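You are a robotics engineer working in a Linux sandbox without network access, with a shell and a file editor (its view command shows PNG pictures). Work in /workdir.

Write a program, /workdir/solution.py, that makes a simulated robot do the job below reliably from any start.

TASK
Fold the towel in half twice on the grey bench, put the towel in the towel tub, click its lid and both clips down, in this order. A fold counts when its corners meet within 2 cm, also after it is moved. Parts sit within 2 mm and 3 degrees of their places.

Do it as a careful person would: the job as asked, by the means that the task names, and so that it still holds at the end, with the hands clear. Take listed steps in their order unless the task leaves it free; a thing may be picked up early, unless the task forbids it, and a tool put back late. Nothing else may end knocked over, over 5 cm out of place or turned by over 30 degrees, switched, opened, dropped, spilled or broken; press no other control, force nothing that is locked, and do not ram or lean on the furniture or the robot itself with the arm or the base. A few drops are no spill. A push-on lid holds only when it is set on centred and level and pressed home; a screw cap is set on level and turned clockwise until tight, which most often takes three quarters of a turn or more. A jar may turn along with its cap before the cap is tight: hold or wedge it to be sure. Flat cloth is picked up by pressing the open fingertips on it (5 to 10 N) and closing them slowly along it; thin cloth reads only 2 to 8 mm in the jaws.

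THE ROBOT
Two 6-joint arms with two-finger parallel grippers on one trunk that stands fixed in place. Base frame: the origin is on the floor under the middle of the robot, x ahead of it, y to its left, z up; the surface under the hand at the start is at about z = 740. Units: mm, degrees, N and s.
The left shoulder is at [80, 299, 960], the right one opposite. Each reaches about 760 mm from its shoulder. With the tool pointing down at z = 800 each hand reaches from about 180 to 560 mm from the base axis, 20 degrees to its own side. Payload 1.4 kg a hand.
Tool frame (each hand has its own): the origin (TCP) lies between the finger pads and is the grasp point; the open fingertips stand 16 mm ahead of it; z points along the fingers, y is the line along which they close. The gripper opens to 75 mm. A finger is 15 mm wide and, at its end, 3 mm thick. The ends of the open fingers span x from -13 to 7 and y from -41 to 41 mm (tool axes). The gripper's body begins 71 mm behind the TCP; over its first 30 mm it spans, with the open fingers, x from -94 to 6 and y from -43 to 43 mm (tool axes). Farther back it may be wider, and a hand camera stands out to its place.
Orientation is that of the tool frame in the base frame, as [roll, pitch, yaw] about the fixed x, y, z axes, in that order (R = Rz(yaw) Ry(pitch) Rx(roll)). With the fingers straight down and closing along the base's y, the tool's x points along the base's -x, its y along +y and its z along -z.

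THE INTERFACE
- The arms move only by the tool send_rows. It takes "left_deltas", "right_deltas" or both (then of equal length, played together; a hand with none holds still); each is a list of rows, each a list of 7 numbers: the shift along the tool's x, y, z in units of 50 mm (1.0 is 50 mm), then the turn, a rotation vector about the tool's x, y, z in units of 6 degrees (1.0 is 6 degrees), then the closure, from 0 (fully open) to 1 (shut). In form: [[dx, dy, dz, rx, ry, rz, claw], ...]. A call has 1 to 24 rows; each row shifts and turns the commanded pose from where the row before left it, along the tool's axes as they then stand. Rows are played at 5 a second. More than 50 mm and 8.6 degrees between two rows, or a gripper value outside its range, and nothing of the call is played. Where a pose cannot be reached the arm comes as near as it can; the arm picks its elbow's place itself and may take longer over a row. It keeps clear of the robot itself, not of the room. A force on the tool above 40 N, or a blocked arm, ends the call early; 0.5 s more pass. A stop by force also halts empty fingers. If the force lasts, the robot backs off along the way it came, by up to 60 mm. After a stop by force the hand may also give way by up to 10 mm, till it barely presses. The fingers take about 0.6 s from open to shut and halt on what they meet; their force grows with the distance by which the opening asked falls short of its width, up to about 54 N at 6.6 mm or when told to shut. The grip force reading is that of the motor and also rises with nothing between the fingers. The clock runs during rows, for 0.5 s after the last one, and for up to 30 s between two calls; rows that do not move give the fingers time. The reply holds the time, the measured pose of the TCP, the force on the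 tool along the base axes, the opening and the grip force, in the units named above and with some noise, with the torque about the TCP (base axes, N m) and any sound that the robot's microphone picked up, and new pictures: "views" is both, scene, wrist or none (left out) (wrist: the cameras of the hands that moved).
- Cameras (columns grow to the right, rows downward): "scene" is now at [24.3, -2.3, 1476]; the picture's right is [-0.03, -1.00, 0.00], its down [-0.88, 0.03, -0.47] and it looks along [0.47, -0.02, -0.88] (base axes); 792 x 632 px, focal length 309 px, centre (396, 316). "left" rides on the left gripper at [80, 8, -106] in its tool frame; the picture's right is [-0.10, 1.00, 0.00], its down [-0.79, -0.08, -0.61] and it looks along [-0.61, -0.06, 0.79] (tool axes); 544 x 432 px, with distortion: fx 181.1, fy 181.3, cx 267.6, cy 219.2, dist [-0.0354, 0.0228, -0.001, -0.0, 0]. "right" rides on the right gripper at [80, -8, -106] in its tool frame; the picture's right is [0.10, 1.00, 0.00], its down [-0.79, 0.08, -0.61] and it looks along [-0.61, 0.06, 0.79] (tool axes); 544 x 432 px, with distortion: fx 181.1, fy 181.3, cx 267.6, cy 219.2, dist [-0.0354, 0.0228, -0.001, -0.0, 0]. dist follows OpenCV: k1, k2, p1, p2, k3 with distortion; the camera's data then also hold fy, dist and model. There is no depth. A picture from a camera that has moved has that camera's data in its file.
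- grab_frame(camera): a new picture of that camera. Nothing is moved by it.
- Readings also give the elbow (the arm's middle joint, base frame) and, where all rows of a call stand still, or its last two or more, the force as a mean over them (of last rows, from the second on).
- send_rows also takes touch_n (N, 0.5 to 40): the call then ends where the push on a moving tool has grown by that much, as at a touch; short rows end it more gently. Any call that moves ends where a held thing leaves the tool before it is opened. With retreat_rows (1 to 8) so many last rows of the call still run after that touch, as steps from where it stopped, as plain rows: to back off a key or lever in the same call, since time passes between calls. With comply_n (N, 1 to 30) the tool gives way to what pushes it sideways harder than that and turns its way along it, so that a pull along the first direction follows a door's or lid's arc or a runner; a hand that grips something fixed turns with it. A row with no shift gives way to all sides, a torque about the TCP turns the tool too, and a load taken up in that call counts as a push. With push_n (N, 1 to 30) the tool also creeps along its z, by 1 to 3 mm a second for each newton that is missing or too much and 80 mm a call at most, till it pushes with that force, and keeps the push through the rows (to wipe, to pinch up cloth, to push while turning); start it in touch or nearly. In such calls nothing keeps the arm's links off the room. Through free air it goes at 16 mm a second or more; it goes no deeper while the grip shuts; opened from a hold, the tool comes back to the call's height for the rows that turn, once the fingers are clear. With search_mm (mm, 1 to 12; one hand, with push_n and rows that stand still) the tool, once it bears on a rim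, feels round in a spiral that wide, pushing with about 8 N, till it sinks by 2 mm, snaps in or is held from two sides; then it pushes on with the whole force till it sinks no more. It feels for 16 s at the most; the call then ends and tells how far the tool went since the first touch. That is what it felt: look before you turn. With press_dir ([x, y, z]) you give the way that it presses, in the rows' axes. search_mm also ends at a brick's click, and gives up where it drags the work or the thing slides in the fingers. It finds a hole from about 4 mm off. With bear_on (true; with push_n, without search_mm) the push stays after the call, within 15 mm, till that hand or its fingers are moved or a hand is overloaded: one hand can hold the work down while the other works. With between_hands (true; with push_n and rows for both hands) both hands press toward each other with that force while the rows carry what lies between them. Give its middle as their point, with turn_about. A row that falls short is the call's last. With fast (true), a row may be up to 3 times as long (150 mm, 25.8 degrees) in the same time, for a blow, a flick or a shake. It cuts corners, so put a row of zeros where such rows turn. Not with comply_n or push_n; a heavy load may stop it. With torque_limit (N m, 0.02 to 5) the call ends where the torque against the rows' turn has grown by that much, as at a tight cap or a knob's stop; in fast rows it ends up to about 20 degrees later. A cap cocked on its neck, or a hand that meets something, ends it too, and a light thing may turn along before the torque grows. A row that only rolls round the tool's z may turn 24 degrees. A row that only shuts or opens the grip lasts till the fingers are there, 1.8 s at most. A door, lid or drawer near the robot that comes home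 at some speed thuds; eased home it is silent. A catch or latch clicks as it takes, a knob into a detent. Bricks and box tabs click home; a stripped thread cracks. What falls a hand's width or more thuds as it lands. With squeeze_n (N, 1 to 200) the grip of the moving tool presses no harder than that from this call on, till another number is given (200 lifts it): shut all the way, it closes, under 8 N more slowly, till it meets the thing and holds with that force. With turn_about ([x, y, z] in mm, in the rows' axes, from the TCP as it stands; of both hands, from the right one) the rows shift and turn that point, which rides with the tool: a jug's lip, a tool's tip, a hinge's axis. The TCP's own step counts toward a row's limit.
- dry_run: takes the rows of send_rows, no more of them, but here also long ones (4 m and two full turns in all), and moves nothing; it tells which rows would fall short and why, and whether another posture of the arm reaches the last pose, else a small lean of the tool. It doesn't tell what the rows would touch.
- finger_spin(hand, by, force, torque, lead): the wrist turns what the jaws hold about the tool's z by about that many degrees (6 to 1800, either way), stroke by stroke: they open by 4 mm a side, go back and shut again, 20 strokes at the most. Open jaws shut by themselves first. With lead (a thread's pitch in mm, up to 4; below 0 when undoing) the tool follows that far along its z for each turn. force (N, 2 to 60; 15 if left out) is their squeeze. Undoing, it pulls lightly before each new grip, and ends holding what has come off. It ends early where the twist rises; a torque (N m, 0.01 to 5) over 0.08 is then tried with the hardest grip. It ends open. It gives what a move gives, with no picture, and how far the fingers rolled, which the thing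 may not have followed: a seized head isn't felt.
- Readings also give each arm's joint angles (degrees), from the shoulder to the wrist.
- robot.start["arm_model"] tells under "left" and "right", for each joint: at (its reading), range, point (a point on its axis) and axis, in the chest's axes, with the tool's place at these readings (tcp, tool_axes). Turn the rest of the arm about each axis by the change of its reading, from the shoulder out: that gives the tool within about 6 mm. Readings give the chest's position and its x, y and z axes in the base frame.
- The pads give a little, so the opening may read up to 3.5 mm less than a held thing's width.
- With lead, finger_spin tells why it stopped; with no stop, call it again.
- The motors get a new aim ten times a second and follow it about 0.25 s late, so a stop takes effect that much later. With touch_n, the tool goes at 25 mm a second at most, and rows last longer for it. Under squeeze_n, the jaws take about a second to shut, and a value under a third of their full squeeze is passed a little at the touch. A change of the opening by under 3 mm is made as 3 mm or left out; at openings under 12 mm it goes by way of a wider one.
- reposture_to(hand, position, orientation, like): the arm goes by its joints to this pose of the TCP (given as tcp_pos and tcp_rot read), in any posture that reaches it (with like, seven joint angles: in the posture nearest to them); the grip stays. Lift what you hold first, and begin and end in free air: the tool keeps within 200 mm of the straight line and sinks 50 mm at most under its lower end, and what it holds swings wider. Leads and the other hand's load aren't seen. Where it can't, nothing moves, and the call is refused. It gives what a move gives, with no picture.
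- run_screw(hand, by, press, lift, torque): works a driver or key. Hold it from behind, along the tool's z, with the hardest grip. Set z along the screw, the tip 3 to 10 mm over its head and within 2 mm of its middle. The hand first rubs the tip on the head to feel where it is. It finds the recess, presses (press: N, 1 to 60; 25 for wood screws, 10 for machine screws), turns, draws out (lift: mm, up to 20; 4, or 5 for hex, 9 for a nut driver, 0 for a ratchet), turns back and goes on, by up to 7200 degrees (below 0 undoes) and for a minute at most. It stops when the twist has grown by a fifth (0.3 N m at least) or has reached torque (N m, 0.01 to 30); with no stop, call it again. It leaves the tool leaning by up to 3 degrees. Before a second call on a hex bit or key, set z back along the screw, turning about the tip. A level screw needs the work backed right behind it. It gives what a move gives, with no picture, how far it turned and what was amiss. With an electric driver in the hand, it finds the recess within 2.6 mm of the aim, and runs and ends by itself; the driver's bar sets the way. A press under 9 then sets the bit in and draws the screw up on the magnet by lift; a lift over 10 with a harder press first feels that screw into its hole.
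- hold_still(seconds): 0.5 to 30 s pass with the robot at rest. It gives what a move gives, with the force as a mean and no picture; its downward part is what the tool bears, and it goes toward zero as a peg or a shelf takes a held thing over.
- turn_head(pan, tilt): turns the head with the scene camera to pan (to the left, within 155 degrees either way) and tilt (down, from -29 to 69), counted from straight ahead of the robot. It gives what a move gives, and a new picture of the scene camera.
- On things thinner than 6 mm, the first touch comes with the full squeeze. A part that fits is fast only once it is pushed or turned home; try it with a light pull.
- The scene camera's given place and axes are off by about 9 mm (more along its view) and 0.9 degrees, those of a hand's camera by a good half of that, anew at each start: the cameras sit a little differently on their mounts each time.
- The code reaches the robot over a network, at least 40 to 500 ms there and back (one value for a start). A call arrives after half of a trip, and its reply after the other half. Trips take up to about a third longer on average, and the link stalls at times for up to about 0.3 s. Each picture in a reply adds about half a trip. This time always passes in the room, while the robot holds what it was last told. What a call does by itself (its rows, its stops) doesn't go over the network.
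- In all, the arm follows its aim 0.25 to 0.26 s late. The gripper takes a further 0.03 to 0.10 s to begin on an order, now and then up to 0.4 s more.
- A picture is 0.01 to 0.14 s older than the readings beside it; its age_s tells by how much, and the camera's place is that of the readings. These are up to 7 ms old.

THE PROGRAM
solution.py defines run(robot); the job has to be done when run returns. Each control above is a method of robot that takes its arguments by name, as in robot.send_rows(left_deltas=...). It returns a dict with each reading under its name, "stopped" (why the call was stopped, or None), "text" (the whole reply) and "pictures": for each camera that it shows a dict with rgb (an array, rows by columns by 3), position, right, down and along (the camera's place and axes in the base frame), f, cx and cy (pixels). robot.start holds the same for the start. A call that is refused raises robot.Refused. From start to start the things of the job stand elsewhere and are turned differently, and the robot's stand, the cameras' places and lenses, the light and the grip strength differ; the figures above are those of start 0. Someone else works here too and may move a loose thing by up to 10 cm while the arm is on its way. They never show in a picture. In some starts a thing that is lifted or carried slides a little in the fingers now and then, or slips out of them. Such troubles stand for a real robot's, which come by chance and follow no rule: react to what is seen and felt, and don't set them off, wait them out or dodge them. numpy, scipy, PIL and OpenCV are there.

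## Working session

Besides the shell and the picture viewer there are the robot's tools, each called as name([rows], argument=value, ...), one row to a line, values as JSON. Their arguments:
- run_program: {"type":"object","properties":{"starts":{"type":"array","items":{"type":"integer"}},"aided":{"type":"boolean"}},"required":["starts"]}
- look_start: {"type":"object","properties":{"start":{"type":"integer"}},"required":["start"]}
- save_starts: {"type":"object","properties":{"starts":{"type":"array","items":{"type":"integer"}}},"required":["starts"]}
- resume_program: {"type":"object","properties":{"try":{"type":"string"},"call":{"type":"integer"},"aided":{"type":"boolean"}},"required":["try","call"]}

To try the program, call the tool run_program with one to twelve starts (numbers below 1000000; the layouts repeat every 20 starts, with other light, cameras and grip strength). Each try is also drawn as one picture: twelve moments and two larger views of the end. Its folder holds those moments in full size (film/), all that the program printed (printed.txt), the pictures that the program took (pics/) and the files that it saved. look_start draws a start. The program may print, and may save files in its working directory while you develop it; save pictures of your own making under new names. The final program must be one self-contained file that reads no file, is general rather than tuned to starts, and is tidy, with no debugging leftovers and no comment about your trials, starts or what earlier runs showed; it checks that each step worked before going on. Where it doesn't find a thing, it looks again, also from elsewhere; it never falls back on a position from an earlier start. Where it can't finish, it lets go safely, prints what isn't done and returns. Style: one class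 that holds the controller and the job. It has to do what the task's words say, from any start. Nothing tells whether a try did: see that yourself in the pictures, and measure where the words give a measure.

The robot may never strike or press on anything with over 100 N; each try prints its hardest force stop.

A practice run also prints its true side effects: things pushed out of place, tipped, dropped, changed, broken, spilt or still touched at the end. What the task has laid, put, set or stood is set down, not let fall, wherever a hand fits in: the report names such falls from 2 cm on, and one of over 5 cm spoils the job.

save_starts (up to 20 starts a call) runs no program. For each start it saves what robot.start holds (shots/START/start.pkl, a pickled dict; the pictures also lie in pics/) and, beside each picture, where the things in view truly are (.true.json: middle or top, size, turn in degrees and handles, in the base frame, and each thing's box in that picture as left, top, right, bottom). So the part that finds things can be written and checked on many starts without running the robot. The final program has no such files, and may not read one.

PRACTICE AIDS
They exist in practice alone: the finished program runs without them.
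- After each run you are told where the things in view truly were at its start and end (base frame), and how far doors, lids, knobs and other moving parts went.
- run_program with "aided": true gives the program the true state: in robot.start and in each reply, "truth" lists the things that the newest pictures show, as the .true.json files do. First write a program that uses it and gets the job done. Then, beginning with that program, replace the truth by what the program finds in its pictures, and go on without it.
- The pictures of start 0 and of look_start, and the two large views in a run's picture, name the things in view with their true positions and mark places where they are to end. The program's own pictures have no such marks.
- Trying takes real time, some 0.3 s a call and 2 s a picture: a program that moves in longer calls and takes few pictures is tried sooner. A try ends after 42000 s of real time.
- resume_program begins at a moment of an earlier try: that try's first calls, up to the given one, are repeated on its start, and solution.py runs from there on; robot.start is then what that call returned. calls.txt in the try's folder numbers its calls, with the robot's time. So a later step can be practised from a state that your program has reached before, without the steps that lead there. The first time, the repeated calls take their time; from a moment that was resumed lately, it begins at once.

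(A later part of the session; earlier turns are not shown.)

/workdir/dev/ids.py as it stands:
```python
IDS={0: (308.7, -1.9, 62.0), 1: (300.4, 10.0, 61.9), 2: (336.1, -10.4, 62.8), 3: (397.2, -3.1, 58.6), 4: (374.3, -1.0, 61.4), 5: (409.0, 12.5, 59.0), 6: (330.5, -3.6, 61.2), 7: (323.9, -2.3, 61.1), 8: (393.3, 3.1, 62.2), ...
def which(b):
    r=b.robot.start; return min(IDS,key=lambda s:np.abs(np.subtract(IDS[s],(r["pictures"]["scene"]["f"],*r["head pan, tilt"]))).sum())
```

```bash
cd /workdir; ls; ls dev runs; cat dev/core.py
```

```text
__pycache__
dev
pics
runs
shots
solution.py
start0
tab.py
dev:
a1.py
a2.py
a3.py
a4.py
a5.py
a6.py
a7.py
a8.py
a9.py
arm0.py
base0.py
base1.py
core.py
e1.py
e2.py
e3.py
e4.py
e5.py
e6.py
e7.py
exp.py
fake.py
grip.pkl
ids.py
kin.py
mk.sh
mont.py
poses.pkl
r1.py
vis.py

runs:
002_start1
003_start0
004_start0
004_start1
004_start4
005_start0
005_start1
005_start10
005_start12
005_start16
005_start4
005_start6
005_start7
006_start0
006_start5
006_start7
006_start9
008_start0
008_start1
008_start4
008_start6
008_start7
008_start8
009_start0
"""Fold the towel twice, put it in its tub, and close the tub's lid and both clips."""
import cv2
import numpy as np
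from scipy import ndimage
from scipy.linalg import block_diag
from scipy.spatial.transform import Rotation

HANDS = ("left", "right")
X, Y, Z = np.eye(3)
DOWN = np.diag([-1.0, 1.0, -1.0])

# The robot. Lengths are in mm, angles in degrees, forces in N.
JOINTS = [0, 1, 3, 4, 5, 6]
STIFFNESS = np.array([80, 80, 80, 10, 10, 10]) * 1000 * np.pi / 180
TIP = 16.0
FULL_OPENING = 75.0
CAMERA_MOUNT = {"left": (79.53, 7.81, -105.61), "right": (79.56, -7.79, -106.62)}
# Edges of the left gripper that its camera sees: the jaw they ride on, and their ends (tool frame, open).
GRIPPER_EDGES = np.array([
    (-1, 6.4, -44.4, -10.8, 6.4, -62.2, -54.0), (-1, -8.0, -37.4, 12.0, -53.7, -39.9, -39.5),
    (-1, 6.2, -40.4, 12.9, 6.2, -43.7, -5.5), (-1, -1.9, -62.2, -62.0, -36.4, -62.4, -61.8),
    (1, 6.2, 43.0, -7.1, 6.0, 59.1, -45.8), (1, -4.9, 37.3, 15.6, -45.5, 39.3, -30.1),
    (1, 6.1, 40.8, 11.7, 6.1, 44.4, -8.8), (1, 4.7, 61.7, -50.8, 4.2, 62.2, -64.6),
    (1, 6.9, 24.9, -64.0, 6.8, 6.5, -64.0), (0, -0.7, -17.9, -70.4, -0.9, 0.0, -70.4),
    (0, -22.7, -36.9, -85.7, -44.8, -36.9, -85.7), (0, -28.5, 36.8, -85.8, -70.0, 37.0, -85.6)])

# The things of the job.
BENCH = 740.0
LID_SIZE = (234.0, 218.0, 16.0)
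LID_PROFILE = ((0, 2), (0, 10), (1, 12), (3, 13))
TUB_SIZE = (226.0, 210.0, 13.0)
TUB_HEIGHT = 58.0

# What is estimated from the pictures, with how far each figure may be off before any is seen.
ARM_DOUBT = (1.0, 1.5, 2.0, 2.0, 1.5, 2.5, 0.5, 0.5, 0.5, 0.5)
DOUBTS = {"scene": (10, 10, 14, 1, 1, 1), "left": ARM_DOUBT, "right": ARM_DOUBT,
          "lid": (40, 40, 0.1, 0.05, 0.05, 8), "tub": (40, 40, 8)}
JOINT_PLAY = 0.2


class Failed(Exception):
    """A step of the job could not be done."""


def unit(v):
    v = np.asarray(v, float)
    return v / (np.linalg.norm(v, axis=-1, keepdims=True) + 1e-12)


def turned(vector):
    """The rotation matrix of a rotation vector in degrees."""
    return cv2.Rodrigues(np.radians(np.asarray(vector, float)))[0]


def turn_of(matrix):
    """The rotation vector, in degrees, of a rotation matrix."""
    return np.degrees(Rotation.from_matrix(matrix).as_rotvec())


def heading(v):
    return np.degrees(np.arctan2(v[1], v[0]))


def toward(angle):
    return np.array([np.cos(np.radians(angle)), np.sin(np.radians(angle)), 0.0])


def wrapped(angle, period):
    return (angle + period / 2) % period - period / 2


def facing(yaw=0.0, tilt=0.0, way=0.0):
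    """Fingers down and turned by yaw, then swung by tilt toward the heading `way`."""
    return turned(toward(way - 90) * tilt) @ turned(Z * yaw) @ DOWN


def over(point, height):
    return np.array([point[0], point[1], BENCH + height])


def rounded_rectangle(length, width, radius, per_side=24):
    """Points round a rounded rectangle, and their outward normals."""
    points, normals = [], []
    for k in range(4):
        a, b = (length, width) if k % 2 == 0 else (width, length)
        quarter = turned(Z * 90 * k)
        for t in np.linspace(-1, 1, per_side):
            points.append(quarter @ [a / 2, t * (b / 2 - radius), 0])
            normals.append(quarter @ X)
        for angle in (18, 36, 54, 72):
            points.append(quarter @ ([a / 2 - radius, b / 2 - radius, 0] + radius * toward(angle)))
            normals.append(quarter @ toward(angle))
    return np.array(points), np.array(normals)


def project(cam, points):
    local = (np.asarray(points, float) - cam["p"]) @ cam["R"]
    depth = np.maximum(local[..., 2], 1.0)
    x, y = local[..., 0] / depth, local[..., 1] / depth
    k1, k2, p1, p2, _ = cam["D"]
    r = x * x + y * y
    gain = 1 + k1 * r + k2 * r * r
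    u = x * gain + 2 * p1 * x * y + p2 * (r + 2 * x * x)
    v = y * gain + p1 * (r + 2 * y * y) + 2 * p2 * x * y
    return np.stack([u, v], -1) * np.diag(cam["K"])[:2] + cam["K"][:2, 2]


def on_plane(cam, pixels, z):
    """Where the rays through these pixels meet the level plane at z."""
    flat = cv2.undistortPointsIter(np.asarray(pixels, float).reshape(-1, 1, 2), cam["K"], cam["D"],
                                   None, None, (3, 30, 1e-6)).reshape(-1, 2)
    rays = np.c_[flat, np.ones(len(flat))] @ cam["R"].T
    return cam["p"] + rays * ((z - cam["p"][2]) / np.minimum(rays[:, 2], -0.01))[:, None]


def sample(image, pixels):
    if image.ndim == 3:
        return np.stack([sample(image[..., k], pixels) for k in range(3)], -1)
    return ndimage.map_coordinates(image, [pixels[..., 1], pixels[..., 0]], order=1, mode="nearest")


def in_picture(cam, pixels, margin=4):
    size = np.array(cam["image"].shape[1::-1])
    return ((pixels > margin) & (pixels < size - 1 - margin)).all(-1)


def white_balanced(rgb):
    """The picture with its grey parts made neutral and brought to a brightness of about 128."""
    image = rgb.astype(np.float32)
    some = image[::3, ::3].reshape(-1, 3)
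    level = some.mean(1)
    grey = some[(level > 60) & (some.max(1) < 250) & (np.ptp(some, axis=1) < 0.25 * level)]
    if len(grey) < 100:
        return image
    cast = np.median(grey / grey.mean(1, keepdims=True), 0)
    return image / cast * np.float32(128 / np.median(grey))


def tint(colours, name):
    """How much of the named colour each pixel has; over 1 where it plainly has it."""
    r, g, b = np.moveaxis(colours + 4, -1, 0)
    if name == "green":
        return np.minimum((g / r - 1) / 0.2, (g / b - 1) / 0.1)
    if name == "blue":
        return np.minimum(np.minimum((b / r - 1) / 0.4, (b / g - 1) / 0.2), (b - r) / 18)
    return np.minimum(np.minimum((g / b - 1) / 0.4, (g / r - 0.6) / 0.08), r / g)


def patch_outline(view, colour):
    """The pixels round the largest patch of this colour, anticlockwise; None if there is none."""
    mask = (tint(cv2.GaussianBlur(view["image"], (0, 0), 0.8), colour) > 1).astype(np.uint8)
    mask = cv2.morphologyEx(mask, cv2.MORPH_OPEN, np.ones((3, 3), np.uint8))
    patches = cv2.findContours(mask, cv2.RETR_EXTERNAL, cv2.CHAIN_APPROX_NONE)[0]
    if not patches or max(map(cv2.contourArea, patches)) < 150:
        return None
    return max(patches, key=cv2.contourArea)[:, 0]


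def peak(strength, offsets, border):
    """The offset of each row's highest value, between samples, and that value (0 where it is no peak)."""
    j = strength[:, border:-border].argmax(1) + border
    before, top, after = (strength[np.arange(len(j)), j + k] for k in (-1, 0, 1))
    shift = np.clip(0.5 * (before - after) / (before - 2 * top + after - 1e-9), -1, 1)
    return offsets[j] + shift * (offsets[1] - offsets[0]), top * (top >= np.maximum(before, after))


def across(cam, points, tangents):
    """The pixels of points on an outline that runs anticlockwise, and its outward normals in the picture."""
    pixels = project(cam, points)
    along = unit(project(cam, points + tangents) - pixels)
    return pixels, along[:, ::-1] * [-1, 1]


def colour_edges(cam, pixels, normals, reach, colour):
    """Where, along each normal, the colour gives way to the grey of bench, wall or tub."""
    offsets = np.arange(-reach - 3, reach + 3.1, 0.5)
    strips = sample(cam["image"], pixels[:, None] + normals[:, None] * offsets[:, None])
    chroma = strips @ {"blue": (-1, 0, 1), "green": (-0.6, 1, -0.4), "yellow": (0.5, 0.5, -1)}[colour]
    offset, strength = peak(-ndimage.gaussian_filter1d(chroma, 1.6, axis=1, order=1), offsets, 6)
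    found = pixels + normals * offset[:, None]
    inner, outer = sample(cam["image"], found - 3 * normals), sample(cam["image"], found + 3.5 * normals)
    grey = (np.ptp(outer, axis=1) < 0.2 * outer.mean(1)) & (outer.mean(1) > 60)
    return found, (strength > 0) & (tint(inner, colour) > 1) & grey & in_picture(cam, found)


def robust_step(misses, x, active, prior, information, tolerance):
    """One linearised, outlier-proof least-squares step; gives the new x, its information, and the misses."""
    r = misses(x)
    slopes = np.zeros((len(r), len(x)))
    for k in active:
        slopes[:, k] = (misses(x + 1e-3 * (np.arange(len(x)) == k)) - r) / 1e-3
    step = np.zeros(len(x))
    for width in tolerance * np.array([8, 4, 2, 1.5, 1, 1, 1]):
        weighted = slopes.T / (1 + ((r + slopes @ step) / width) ** 2) ** 2
        total = weighted @ slopes + information
        step = -np.linalg.solve(total, weighted @ r + information @ (x - prior))
    return x + step, total, r + slopes @ step


class TowelPacker:
    """The controller and the job. Poses are those of the fingertips, where they truly are."""

    def __init__(self, robot):
        self.robot = robot
        self.reply = robot.start
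        chest = np.array(robot.start["chest position"], float)
        self.arms = {}
        for hand in HANDS:
            model = robot.start["arm_model"][hand]
            axes = turned(turn_of(np.array(model["tool_axes"]).T))
            self.arms[hand] = dict(
                at=np.array(model["at"])[JOINTS], range=np.array(model["range"])[JOINTS],
                points=np.array(model["point"])[JOINTS] + chest, axes=unit(model["axis"])[JOINTS],
                tip=model["tcp"] + chest + TIP * axes[:, 2], R=axes)
        ends = np.cumsum([len(d) for d in DOUBTS.values()])
        self.slots = {name: np.arange(end - len(DOUBTS[name]), end) for name, end in zip(DOUBTS, ends)}
        self.state = np.zeros(ends[-1])
        self.covariance = np.diag(np.concatenate(list(DOUBTS.values())) ** 2.0)
        self.mounts, self.sent, self.aim = {}, {}, {}
        self.heard = []
        for hand in HANDS:
            self.take_over(hand, robot.start[hand + "_opening"])

    # ---- Kinematics ----

    def forward(self, hand, q):
        """The fingertips' pose at these joint angles, with each joint's point and axis."""
        arm = self.arms[hand]
        R, shift, points, axes = np.eye(3), np.zeros(3), [], []
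        for point, axis, angle in zip(arm["points"], arm["axes"], q - arm["at"]):
            points.append(R @ point + shift)
            axes.append(R @ axis)
            R = R @ turned(axis * angle)
            shift = points[-1] - R @ point
        return R @ arm["tip"] + shift, R @ arm["R"], np.array(points), np.array(axes)

    def inverse(self, hand, p, R, q):
        """The joint angles near q that give this pose, and by how much they miss it."""
        for _ in range(40):
            now, axes_now, points, axes = self.forward(hand, q)
            miss = np.r_[p - now, 200 * np.radians(turn_of(R @ axes_now.T))]
            if np.linalg.norm(miss) < 0.03:
                break
            slopes = np.vstack([np.cross(axes, now - points).T, 200 * axes.T])
            step = np.degrees(np.linalg.solve(slopes.T @ slopes + 25 * np.eye(6), slopes.T @ miss))
            q = np.clip(q + step * min(1, 20 / np.abs(step).max()), *self.arms[hand]["range"].T)
        return q, np.linalg.norm(miss)

    def read_pose(self, hand):
        R = Rotation.from_euler("xyz", self.reply[hand + "_tcp_rot"], degrees=True).as_matrix()
        return self.reply[hand + "_tcp_pos"] + TIP * R[:, 2], R

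    def joints(self, hand):
        return self.inverse(hand, *self.read_pose(hand), np.array(self.reply[hand + "_joint angles"])[JOINTS])[0]

    def joint_errors(self, hand, q, state):
        """True joint angles less the read ones: an offset each, and a sag under the arm's weight."""
        tip, R, points, axes = self.forward(hand, q)
        levers = -np.cross(axes, tip - R @ [40, 0, 120] - points)[1:5, 2] / [300, 300, 100, 100]
        figures = state[self.slots[hand]]
        return figures[:6] + np.r_[0, figures[6:] * levers, 0]

    def pose(self, hand):
        q = self.joints(hand)
        return self.forward(hand, q + self.joint_errors(hand, q, self.state))[:2]

    # ---- Motion ----

    def take_over(self, hand, opening):
        """Go on from where the hand is, as the robot does at the start and after a stop."""
        self.sent[hand] = self.read_pose(hand)
        p, R = self.pose(hand)
        self.aim[hand] = dict(p=p, R=R, opening=opening, force=np.zeros(3), trim=np.zeros(6))

    def order(self, hand, aim, q):
        """The pose to ask for so that the soft arm stands at the aim and pushes with the aim's force."""
        q, _ = self.inverse(hand, aim["p"], aim["R"], q)
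        tip, _, points, axes = self.forward(hand, q)
        wound = np.cross(axes, tip - points) @ aim["force"] / STIFFNESS
        return self.forward(hand, q - self.joint_errors(hand, q, self.state) + wound + aim["trim"])[:2], q

    def move(self, step=30.0, turn=7.0, hold=0, **paths):
        """Lead the named hands through their waypoints; what a waypoint leaves out stays. False if cut short."""
        paths = {hand: path if isinstance(path, list) else [path] for hand, path in paths.items()}
        aims = [{hand: self.aim[hand] for hand in paths}]
        for k in range(max(map(len, paths.values()))):
            old = aims[-1]
            new = {hand: {**old[hand], **path[min(k, len(path) - 1)]} for hand, path in paths.items()}
            turns = {hand: turn_of(new[hand]["R"] @ old[hand]["R"].T) for hand in paths}
            count = int(np.ceil(max(max(np.linalg.norm(new[h]["p"] - old[h]["p"]) / step,
                                        np.linalg.norm(new[h]["force"] - old[h]["force"]) / 2.0,
                                        np.linalg.norm(turns[h]) / turn, 1) for h in paths) - 1e-6))
            for t in np.arange(1, count + 1) / count:
                aims.append({h: {key: turned(turns[h] * t) @ value if key == "R" else value + (new[h][key] - value) * t
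                                 for key, value in old[h].items()} for h in paths})
        aims = aims[1:] + aims[-1:] * hold
        return all(self.play(aims[k:k + 24]) for k in range(0, len(aims), 24))

    def play(self, aims):
        rows = {}
        for hand in aims[0]:
            q, rows[hand + "_deltas"] = self.joints(hand), []
            p, R = self.sent[hand]
            for aim in aims:
                (to_p, to_R), q = self.order(hand, aim[hand], q)
                shift, turn = R.T @ (to_p - TIP * to_R[:, 2] - p) + TIP * Z, turn_of(R.T @ to_R)
                part = 1 / max(1, np.linalg.norm(shift) / 49.5, np.linalg.norm(turn) / 8.5)
                claw = np.clip(1 - aim[hand]["opening"] / FULL_OPENING, 0, 1)
                rows[hand + "_deltas"].append(np.r_[shift * part / 50, turn * part / 6, claw].tolist())
                tcp, R = p + R @ (shift * part - TIP * Z), R @ turned(turn * part)
                p = tcp + TIP * R[:, 2]
            self.sent[hand], self.aim[hand] = (p, R), aims[-1][hand]
        self.reply = self.robot.send_rows(**rows)
        self.heard += [line for line in self.reply["text"].splitlines() if "heard" in line]
        if self.reply["stopped"] or "out of reach" in self.reply["text"]:
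            for hand in aims[0]:
                self.take_over(hand, self.aim[hand]["opening"])
            return False
        return True

    # ---- Cameras ----

    def view(self, name, picture=None):
        """A picture of the named camera, a new one unless it is given, with what is needed to place it."""
        picture = picture or self.robot.grab_frame(camera=name)["pictures"][name]
        K = np.array([[picture["f"], 0, picture["cx"]], [0, picture.get("fy", picture["f"]), picture["cy"]], [0, 0, 1]])
        R = turned(turn_of(np.array([picture["right"], picture["down"], picture["along"]]).T))
        view = dict(name=name, K=K, D=np.array(picture.get("dist", [0] * 5), float), R=R,
                    p=np.array(picture["position"], float), image=white_balanced(picture["rgb"]))
        if name in HANDS:
            view.update(q=self.joints(name), play=np.zeros(6))
            if name not in self.mounts:
                self.find_mount(view)
        return view

    def camera(self, view, state=None):
        """The view, placed where its camera truly was."""
        state = np.r_[self.state, view.get("play", np.zeros(6))] if state is None else state
        name = view["name"]
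        if name == "scene":
            error = state[self.slots[name]]
            return {**view, "p": view["p"] + view["R"] @ error[:3], "R": view["R"] @ turned(error[3:])}
        p, R = self.forward(name, view["q"] + self.joint_errors(name, view["q"], state) + state[-6:])[:2]
        return {**view, "p": p + R @ self.mounts[name][0], "R": R @ self.mounts[name][1]}

    def find_mount(self, view):
        """Find how a hand's camera sits on it from the edges of the gripper in its picture."""
        hand = view["name"]
        R, p = self.read_pose(hand)[1].T @ view["R"], np.array(CAMERA_MOUNT[hand])
        jaws = GRIPPER_EDGES[:, :1] * Y * (self.reply[hand + "_opening"] - FULL_OPENING) / 2
        mirror = (1, 1, 1) if hand == "left" else (1, -1, 1)
        first, last = (GRIPPER_EDGES[:, 1:4] + jaws) * mirror, (GRIPPER_EDGES[:, 4:] + jaws) * mirror
        points, tangents = np.linspace(first, last, 7).reshape(-1, 3), np.tile(unit(last - first), (7, 1))
        image = np.sqrt(view["image"] * 255)

        def placed(x):
            return {**view, "p": p + x[:3], "R": turned(x[3:]) @ R}

        normals = across(placed(np.zeros(6)), points, tangents)[1]
        down, right = np.gradient(cv2.GaussianBlur(image, (0, 0), 1.5), axis=(0, 1))
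        shifts = np.stack(np.meshgrid(*[np.arange(-14.4, 14.5, 1.2)] * 3), -1).reshape(-1, 3)
        pixels = np.rint(project(placed(np.zeros(6)), points - shifts[:, None])).astype(int)
        u, v = np.moveaxis(np.clip(pixels, 0, np.array(image.shape[1::-1]) - 1), -1, 0)
        contrast = np.linalg.norm(right[v, u] * normals[:, :1] + down[v, u] * normals[:, 1:], axis=-1)
        x = np.r_[shifts[np.minimum(contrast, 15).sum(1).argmax()], 0, 0, 0]
        for reach in (4, 3, 2, 1.5):
            pixels, normals = across(placed(x), points, tangents)
            offsets = np.arange(-reach - 2, reach + 2.1, 0.5)
            strips = sample(image, pixels[:, None] + normals[:, None] * offsets[:, None])
            slope = np.linalg.norm(ndimage.gaussian_filter1d(strips, 1.6, axis=1, order=1), axis=-1)
            offset, strength = peak(slope, offsets, 4)
            x = robust_step(lambda x: (((project(placed(x), points) - pixels) * normals).sum(1) - offset)[strength > 3] * 2,
                            x, range(6), 0, np.diag(np.array([4, 4, 4, 0.35, 0.35, 0.35]) ** -2.0), reach)[0]
        self.mounts[hand] = (placed(x)["p"] - TIP * Z, placed(x)["R"])

    def blob(self, view, colour, height):
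        """The outline of the largest patch of this colour, laid on the plane so high over the bench."""
        outline = patch_outline(view, colour)
        return None if outline is None else on_plane(self.camera(view), outline, BENCH + height)[:, :2].astype(np.float32)

    # ---- The estimate of cameras, arms and things ----

    def suppose(self, name, value, doubt=None):
        """Forget what was known of a thing, and start again from a rough place."""
        slot = self.slots[name]
        self.state[slot] = value
        self.covariance[slot, :] = self.covariance[:, slot] = 0
        self.covariance[slot, slot] = np.square(doubt or DOUBTS[name])

    def lid_pose(self, state=None):
        """The middle of the lid's underside, and its axes, of which x runs from clip to clip."""
        x, y, height, roll, pitch, yaw = (self.state if state is None else state)[self.slots["lid"]]
        return over((x, y), height), turned((roll, pitch, 0)) @ turned(Z * yaw)

    def lid_edges(self, cam, state, reach):
        ring, outward = rounded_rectangle(*LID_SIZE)
        rings = np.array([ring - outward * inset + Z * height for inset, height in LID_PROFILE])
        p, R = self.lid_pose(state)
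        normals = across(cam, rings[0] @ R.T + p, np.cross(Z, outward) @ R.T)[1]
        outermost = (project(cam, rings @ R.T + p) * normals).sum(2).argmax(0)
        local = rings[outermost, np.arange(len(ring))]

        def model(state):
            p, R = self.lid_pose(state)
            return local @ R.T + p

        return model, normals, *colour_edges(cam, project(cam, model(state)), normals, reach, "blue"), 1.0

    def towel_edges(self, cam, state, reach):
        view, traced, normals = self.tracing

        def model(state, pixels=traced):
            return on_plane(self.camera(view, state), pixels, BENCH + 1.5)

        pixels, normals = across(cam, model(state), model(state, traced + normals[:, ::-1] * [1, -1]) - model(state))
        return model, normals, *colour_edges(cam, pixels, normals, reach, "green"), 3.0

    def trace_towel(self, view):
        """Keep the towel's outline in a scene picture as a landmark for the hands' cameras."""
        outline = ndimage.gaussian_filter1d(patch_outline(view, "green").astype(float), 3, axis=0, mode="wrap")
        chosen = np.linspace(1, len(outline) - 2, 90).astype(int)
        normals = unit(outline[chosen + 1] - outline[chosen - 1])[:, ::-1] * [-1, 1]
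        found, good = colour_edges(view, outline[chosen], normals, 2, "green")
        self.tracing = view, found[good], normals[good]

    def refine(self, view, things, reaches=(12, 6, 3, 2)):
        """Fit the things' outlines to a picture and learn from it. Gives the share of each outline that fits."""
        prior = np.r_[self.state, np.zeros(6)]
        information = block_diag(np.linalg.inv(self.covariance), np.eye(6) / JOINT_PLAY ** 2)
        active = np.concatenate([slot for name, slot in self.slots.items() if name in ("scene", view["name"], *things)]
                                + [len(self.state) + np.arange(6)])
        state = prior
        for reach in reaches:
            cam, parts = self.camera(view, state), []
            for name in things:
                model, normals, found, good, roughness = getattr(self, name + "_edges")(cam, state, reach)
                points = model(state)
                per_mm = np.linalg.norm([((project(cam, points + axis) - project(cam, points)) * normals).sum(1)
                                         for axis in (X, Y, Z)], axis=0)
                parts.append((model, good, found[good], (normals / np.hypot(1.0, roughness * per_mm)[:, None])[good]))

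            def misses(state):
                cam = self.camera(view, state)
                return np.concatenate([((project(cam, model(state)[good]) - found) * scaled).sum(1)
                                       for model, good, found, scaled in parts])

            state, total, rest = robust_step(misses, state, active, prior, information, max(reach / 4, 0.8))
        self.state, view["play"] = state[:-6], state[-6:]
        self.covariance = np.linalg.inv(total)[:-6, :-6]
        rests = np.split(rest, np.cumsum([part[1].sum() for part in parts]))
        return [(np.abs(r) < 0.7).sum() / len(part[1]) for r, part in zip(rests, parts)]

    def sight_lid(self, view, height=0.0):
        """The lid's rough place and turn in a picture, or None."""
        outline = self.blob(view, "blue", height + 10)
        if outline is None or not 0.6 < cv2.contourArea(outline) / (LID_SIZE[0] * LID_SIZE[1]) < 1.4:
            return None
        centre, _, yaw = cv2.minAreaRect(outline)
        cam, yellow = self.camera(view), tint(view["image"], "yellow").clip(0, 1)
        patch = np.array([(side * x, y, 0) for side in (-1, 1) for x in range(110, 155, 4) for y in (-20, 0, 20)])
        yaw = max((yaw, yaw + 90), key=lambda a: sample(
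            yellow, project(cam, patch @ turned(Z * a).T + over(centre, height + 12))).sum())
        return np.array([*centre, height, 0, 0, yaw])

    def sight_towel(self, view):
        """The corners of the spread towel in a picture, anticlockwise from the near right one, or None."""
        outline = self.blob(view, "green", 2)
        if outline is None:
            return None
        box = cv2.boxPoints(cv2.minAreaRect(outline))
        corners = np.array([outline[np.linalg.norm(outline - corner, axis=1).argmin()] for corner in box], float)
        return corners[np.argsort([heading(corner - box.mean(0)) for corner in box])]

    def reaches(self, hand, p, R):
        q, miss = self.inverse(hand, p, R, np.array([0, 30, 80, 60, 90, 0.0]))
        return miss < 0.5 and q[2] > 28 and abs(q[3]) < 80 and 15 < q[4] < 165 and abs(q[5]) < 110

    def leaning(self, hand, points, yaw, way, least=0):
        """The least lean toward `way` with which the hand reaches all these points."""
        for tilt in range(least, 65, 5):
            if all(self.reaches(hand, p, facing(yaw, tilt, way)) for p in points):
                return tilt
        raise Failed(f"the {hand} hand cannot reach {np.round(points[0])}")

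    def park(self, *hands):
        self.move(45, 8, **{hand: dict(p=np.array([260, 560 * side, 980.0]), R=facing(50 * side), force=np.zeros(3))
                            for hand, side in zip(HANDS, (1, -1)) if hand in hands})
```

```bash
cd /workdir/dev; cat exp.py; cat e7.py; cat mk.sh; cat fake.py
```

```text
import pickle,time,builtins,traceback
np.set_printoptions(precision=1,suppress=True,linewidth=200)
def print(*a):
    with open('log.txt','a') as f: builtins.print(*a,file=f)
class Rec:
    def __init__(s,r): s.r=r; s.start=dict(r.start); s.start.setdefault('arm_model',ARM0); s.Refused=r.Refused; s.log=[('start',{},s.start)]; s.truth={}; s.note(s.start)
    def note(s,r):
        for x in r.get('truth') or []:
            if 'top' not in x: s.truth[x['name']]=x
    def __getattr__(s,n):
        def f(**k):
            r=getattr(s.r,n)(**k); s.log.append((n,k,r)); s.note(r)
            e=[l[:160] for l in r['text'].split('\n') if not l.startswith(('left_','right_','chest','t:','head','stops so')) and 'joints allow' not in l]
            if e and n!='grab_frame': print('   >>',len(s.log)-1,e)
            return r
        return f
class Exp(TowelPacker):
    def __init__(s,robot):
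        super().__init__(Rec(robot)); s.t0=time.time(); s.snaps={}
    def n(s): return '#%d t%.0f r%.0f'%(len(s.robot.log)-1,s.reply['t'],time.time()-s.t0)
    def snap(s,tag): s.snaps[tag]=(len(s.robot.log)-1,pickle.dumps({k:v for k,v in s.__dict__.items() if k not in('robot','reply','snaps','tracing','t0')})); print('SNAP',tag,s.n())
    def corners(s): return np.array(s.robot.truth['towel']['own_corners'])
    def tw(s,tag):
        if 'towel' not in s.robot.truth: return
        t=s.robot.truth['towel']; c=s.corners(); d=lambda i,j:int(np.linalg.norm(c[i]-c[j]))
        print('TW',s.n(),tag,c.astype(int).tolist(),'d01,32,03,12:',d(0,1),d(3,2),d(0,3),d(1,2),'top',t['top_z'],t['lies_open'],'op',s.reply['left_opening'],s.reply['right_opening'])
    def pic(s,*cams):
        for c in cams: s.robot.grab_frame(camera=c)
    def save(s): pickle.dump((s.robot.log,s.snaps),open('log.pkl','wb'))
def run(robot):
    b=Exp(robot)
    try: main(b)
    except Exception: print(traceback.format_exc())
    finally: b.save()
O=np.zeros(3)
def survey(b):
    V=[b.view(h,b.robot.start['pictures'][h]) for h in HANDS]
    b.park(*HANDS); v=b.view('scene'); b.suppose('lid',b.sight_lid(v)); b.trace_towel(v); b.refine(v,('lid',),(4,2,2))
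    for w in V: b.refine(w,('lid','towel'),(40,25,15,8,4,2))
    return v
def pinch(b,g,R,op,force=7,rate=8,again=0):
    hs=list(g)
    b.move(15,**{h:[dict(p=g[h]+Z*10,R=R[h],opening=op),dict(p=g[h]+Z*4),dict(p=g[h]),dict(force=-Z*force)] for h in hs})
    for k in range(3):
        o={h:b.reply[h+'_opening'] for h in hs}; n=max(1,int(np.ceil(max(o.values())/rate)))
        ok=b.move(**{h:[dict(p=g[h],R=R[h],force=-Z*force,opening=o[h])]*(k>0)+[dict(p=g[h]+Z*.6*(i%2),opening=x) for i,x in enumerate(np.linspace(o[h],0,n+1))][1:] for h in hs}); b.tw('pinch')
        if ok: break
        for h in hs: b.aim[h]['opening']=b.reply[h+'_opening']
    for k in range(again):
        bad=[h for h in hs if b.reply[h+'_opening']>5.5]
        if not bad: break
        b.pic(*bad)
        b.move(**{h:[dict(p=g[h]+Z*.6*(i%2),opening=x) for i,x in enumerate((25,25,25,18,12,6,0))] for h in bad}); b.tw('repinch')
    b.pic(*hs)
def fit(b,h,p,R,way):
    for k in range(0,50,2):
        Q=turned(toward(way-90)*k)@R
        if b.reaches(h,p,Q): return dict(p=p,R=Q,force=O)
    print('unreachable',h,p); return dict(p=p,R=R,force=O)
def main(b):
    sid=which(b)
    # op1, inset, rate, op2, force2, again, hands2, grip depth
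    op,ins,rate,op2,f2,again,two,dep={0:(50,30,8,50,7,0,1,25),1:(40,30,8,62,7,0,1,35),4:(60,30,8,75,7,0,1,45),6:(50,30,14,50,12,0,1,35),7:(40,45,14,62,12,0,1,25),8:(60,45,14,75,12,0,1,45),
       10:(50,45,8,50,7,1,1,35),12:(50,18,8,62,4,1,1,25),16:(40,18,8,75,9,1,1,45),17:(50,30,5,40,9,0,1,35),19:(50,30,8,75,10,1,0,35),2:(50,30,25,62,9,0,1,35)}[sid]
    v=survey(b)
    c=np.c_[b.sight_towel(v),np.full(4,741.)]; u=unit(c[1]-c[0]+c[2]-c[3]); w=np.cross(Z,u); a=heading(u)
    p=c[1]+w*95-u*25; R=facing(a,b.leaning('right',[p+u*50+Z*50],a,a),a); gl=(c[2]+c[3])/2-w*ins; RL=facing(a-90,b.leaning('left',[gl+Z*90],a-90,a-90),a-90)
    b.move(45,8,hold=1,right=[dict(p=np.array([380,-380,920.]),R=facing(-10,10)),dict(p=p+Z*70,R=R)],left=[dict(p=np.array([330,330,950.]),R=facing(-20)),dict(p=gl+Z*90,R=RL,opening=op)])
    for h in HANDS: b.refine(b.view(h),('lid','towel'),(25,15,8,4,2))
    b.move(12,right=[dict(p=p+Z*10),dict(p=p),dict(force=-Z*3),dict(force=-Z*3+u*2.5),dict(p=p+u*40),dict(force=O),dict(p=p+u*40+Z*30)]); off=(np.c_[b.sight_towel(v),np.full(4,741.)]-np.array([x for x in b.robot.start['truth'] if x['name']=='towel'][0]['own_corners'])).mean(0)*[1,1,0]
    b.tw('smooth'); c=b.corners()+off; c[:,2]=741; u=unit(c[1]-c[0]+c[2]-c[3]); w=np.cross(Z,u); a=heading(u); print('off',off)
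    g={'right':(c[0]+c[1])/2+w*ins,'left':(c[2]+c[3])/2-w*ins}; R={'left':RL,'right':facing(a-90,10,a-90)}; yl=c[2:,1].mean()
    b.move(45,8,right=dict(p=g['right']+Z*60,R=R['right'],opening=op),left=dict(p=g['left']+Z*60))
    pinch(b,g,R,op,rate=rate)
    m=(g['left']+g['right'])/2; L=150-op/2; xc=400
    def at(x,y,z,t):
        Q=turned(Z*t); return {h:fit(b,h,over((x,y),z)+Q@(g[h]-m),Q@R[h],-90 if h=='left' else a+t-90) for h in HANDS}
    def path(P): Q=[at(*p) for p in P]; return {h:[q[h] for q in Q] for h in Q[0]}
    T=90-a; y0=yl-5
    b.move(22,hold=1,**path([(*m[:2],1,0),(*m[:2],90,0),(m[0],m[1]+20,175,10),(xc,m[1]+90,185,45),(xc,y0,170,T)])); b.tw('hang'); b.pic('scene')
    e=y0-80-(L-30)-10
    b.move(14,**path([(xc,y0-15,145,T),(xc,y0-80,L-20,T),(xc,e+10,10,T),(xc,e,8,T)])); b.tw('laid')
    P=path([(xc,e-30,16,T),(xc,e-30,60,T)])
    b.move(15,**{h:[dict(opening=30),{}]+P[h] for h in HANDS}); b.tw('fold1')
    c=b.corners()+off; m=over(np.array(b.robot.truth['towel']['centre'])+off,3); u=unit((c[0]+c[1]-c[2]-c[3])*[1,1,0]); w=np.cross(Z,u); a=heading(u)
    if two: g={'left':m+w*50,'right':m-w*48}; R={'left':facing(a-90,20,a-90),'right':facing(a-90,25,a+90)}
    else: g={'left':m}; R={'left':facing(a-90,b.leaning('left',[m+Z*100],a-90,a-90),a-90)}
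    b.move(45,8,right=dict(p=m-w*150+Z*90,R=facing(a-90,25,a+90),opening=op2),left=dict(p=m+w*110+Z*90,R=facing(a-90,20,a-90),opening=op2)); b.pic('scene',*HANDS)
    if not two: b.park('right')
    b.move(30,**{h:dict(p=g[h]+Z*40,R=R[h]) for h in g})
    pinch(b,g,R,op2,f2,rate,again)
    L=175-op2/2; x0=275; y0=m[1]+10
    def at(x,y,z): return {h:fit(b,h,over((x,y),z)+g[h]-m,R[h],-90 if h=='left' else 0) for h in g}
    b.move(22,**path([(*m[:2],3),(*m[:2],90)])); b.tw('half'); b.pic('left')
    b.move(22,hold=1,**path([(m[0]-30,y0,180),(x0,y0,195)])); b.tw('hang'); b.pic('scene','left')
    e=x0+80+(L-30)+10
    b.move(14,**path([(x0+15,y0,170),(x0+80,y0,L-20),(e-10,y0,12),(e,y0,10)])); b.tw('laid')
    P=path([(e+35,y0,20),(e+35,y0,65)])
    b.move(15,**{h:[dict(opening=30),{}]+P[h] for h in g}); b.tw('fold2')
    m=np.array(b.robot.truth['towel']['centre'])+off; R={'left':facing(a-90,30,a-90)}
    b.move(45,8,hold=1,right=[dict(p=np.array([400,-330,900.]),R=facing(-70,10)),dict(p=np.array([300,-500,950.]),R=facing(-50))],left=dict(p=over(m+X*40-Y*20,110),R=R['left'],opening=75)); b.pic('scene')
    o=b.blob(b.view('left'),'green',10); o=o[abs(o[:,1]-m[1])<40]; x=o[:,0].max(); print('crease',x,m)
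    op3=min(75,2*dep); g={'left':over((x-dep+op3/2,m[1]),2)}; m=g['left']
    pinch(b,g,R,op3,7,rate)
    b.move(22,**path([(*m[:2],2),(m[0]-20,m[1],80)])); b.tw('half'); b.pic('left')
    b.move(22,hold=1,**path([(m[0]-100,y0,180),(x0,y0,195)])); b.tw('hang'); b.pic('scene','left')
    L=175-dep/2; e=x0+80+(L-30)+10
    b.move(14,**path([(x0+15,y0,170),(x0+80,y0,L-20),(e-10,y0,12),(e,y0,10)])); b.tw('laid')
    P=path([(e+25,y0,25),(e+25,y0,65),(e-50,y0-20,110)])
    b.move(20,**{h:[dict(opening=40),{}]+P[h] for h in g}); b.tw('moved'); b.pic('left','scene')
cd /workdir/dev; cat core.py exp.py arm0.py ids.py $@ > ../solution.py; python3 -m py_compile ../solution.py; date
# kinematic stand-in for the robot: catches programming errors before a real run
import sys,pickle,numpy as np,os,importlib.util
from scipy.spatial.transform import Rotation as Rot
sp=importlib.util.spec_from_file_location('sol','/workdir/solution.py'); S=importlib.util.module_from_spec(sp); sp.loader.exec_module(S)
L=pickle.load(open(sys.argv[1]+'/log.pkl','rb'))[0]
class Fake:
    class Refused(Exception): pass
    start=L[0][2]
    def __init__(s):
        s.r=dict(s.start); s.k=S.TowelPacker(s); s.pics={c:[r['pictures'][c] for n,_,r in L[1:] if c in r['pictures']] for c in ('scene','left','right')}
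    def send_rows(s,**k):
        r=dict(s.r); r['text']=''
        for h in S.HANDS:
            p=np.array(r[h+'_tcp_pos']); R=Rot.from_euler('xyz',r[h+'_tcp_rot'],degrees=True).as_matrix(); q=np.array(r[h+'_joint angles'])[S.JOINTS]
            for row in k.get(h+'_deltas',[]):
                p=p+R@row[:3]*50; R=R@S.turned(np.array(row[3:6])*6); r[h+'_opening']=max(2,75*(1-row[6])); q,e=s.k.inverse(h,p+16*R[:,2],R,q); n=len(k[h+'_deltas'])
                if e>1 or q[2]<17: print('reach',h,p,q,e)
            r[h+'_tcp_pos']=p.tolist(); r[h+'_tcp_rot']=Rot.from_matrix(R).as_euler('xyz',degrees=True).tolist(); r[h+'_joint angles']=np.insert(q,2,0).tolist()
        r['t']+=n*.2+.7; s.r=r; return r
    def grab_frame(s,camera):
        P=s.pics[camera]; return dict(text='',pictures={camera:P.pop(0) if len(P)>1 else P[0]})
os.makedirs('/tmp/fk',exist_ok=True); os.chdir('/tmp/fk'); open('log.txt','w').close(); S.Exp.save=lambda s:0
S.run(Fake()); print(''.join(l[:22]+'\n' if l.startswith('TW') else l for l in open('log.txt').readlines()[-int(sys.argv[2]):]))
```

```bash
cd /workdir/dev; sh mk.sh e7.py; grep -n -E "unreachable|^TW" /tmp/fk/log.txt | cut -c1-40 | head -30
```

```text
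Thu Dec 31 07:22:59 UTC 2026
4:TW #6 t12 r2 smooth [[247, -282, 743],
9:TW #9 t20 r2 pinch [[247, -282, 743], 
12:TW #13 t28 r2 hang [[247, -282, 743],
14:TW #15 t32 r3 laid [[247, -282, 743],
16:TW #16 t35 r3 fold1 [[247, -282, 743]
21:TW #23 t46 r4 pinch [[247, -282, 743]
22:unreachable left [ 438.2 -102.2  743.
23:unreachable right [ 340.2 -101.2  743
24:unreachable left [ 438.2 -102.2  830.
25:unreachable right [ 340.2 -101.2  830
27:TW #26 t48 r5 half [[247, -282, 743],
28:unreachable left [408.2 -92.2 920. ]
29:unreachable right [310.2 -91.2 920. ]
30:unreachable left [325.  -92.2 935. ]
32:TW #28 t51 r7 hang [[247, -282, 743],
33:unreachable left [340.  -92.2 910. ]
34:unreachable left [405.  -92.2 870. ]
35:unreachable right [307.  -91.2 870. ]
36:unreachable left [525.  -92.2 752. ]
37:unreachable right [427.  -91.2 752. ]
38:unreachable left [535.  -92.2 750. ]
39:unreachable right [437.  -91.2 750. ]
41:TW #31 t56 r10 laid [[247, -282, 743]
42:unreachable left [570.  -92.2 760. ]
43:unreachable right [472.  -91.2 760. ]
44:unreachable left [570.  -92.2 805. ]
45:unreachable right [472.  -91.2 805. ]
47:TW #32 t58 r11 fold2 [[247, -282, 743
52:TW #37 t70 r13 pinch [[247, -282, 743
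53:unreachable left [ 660.  -101.7  742.
```

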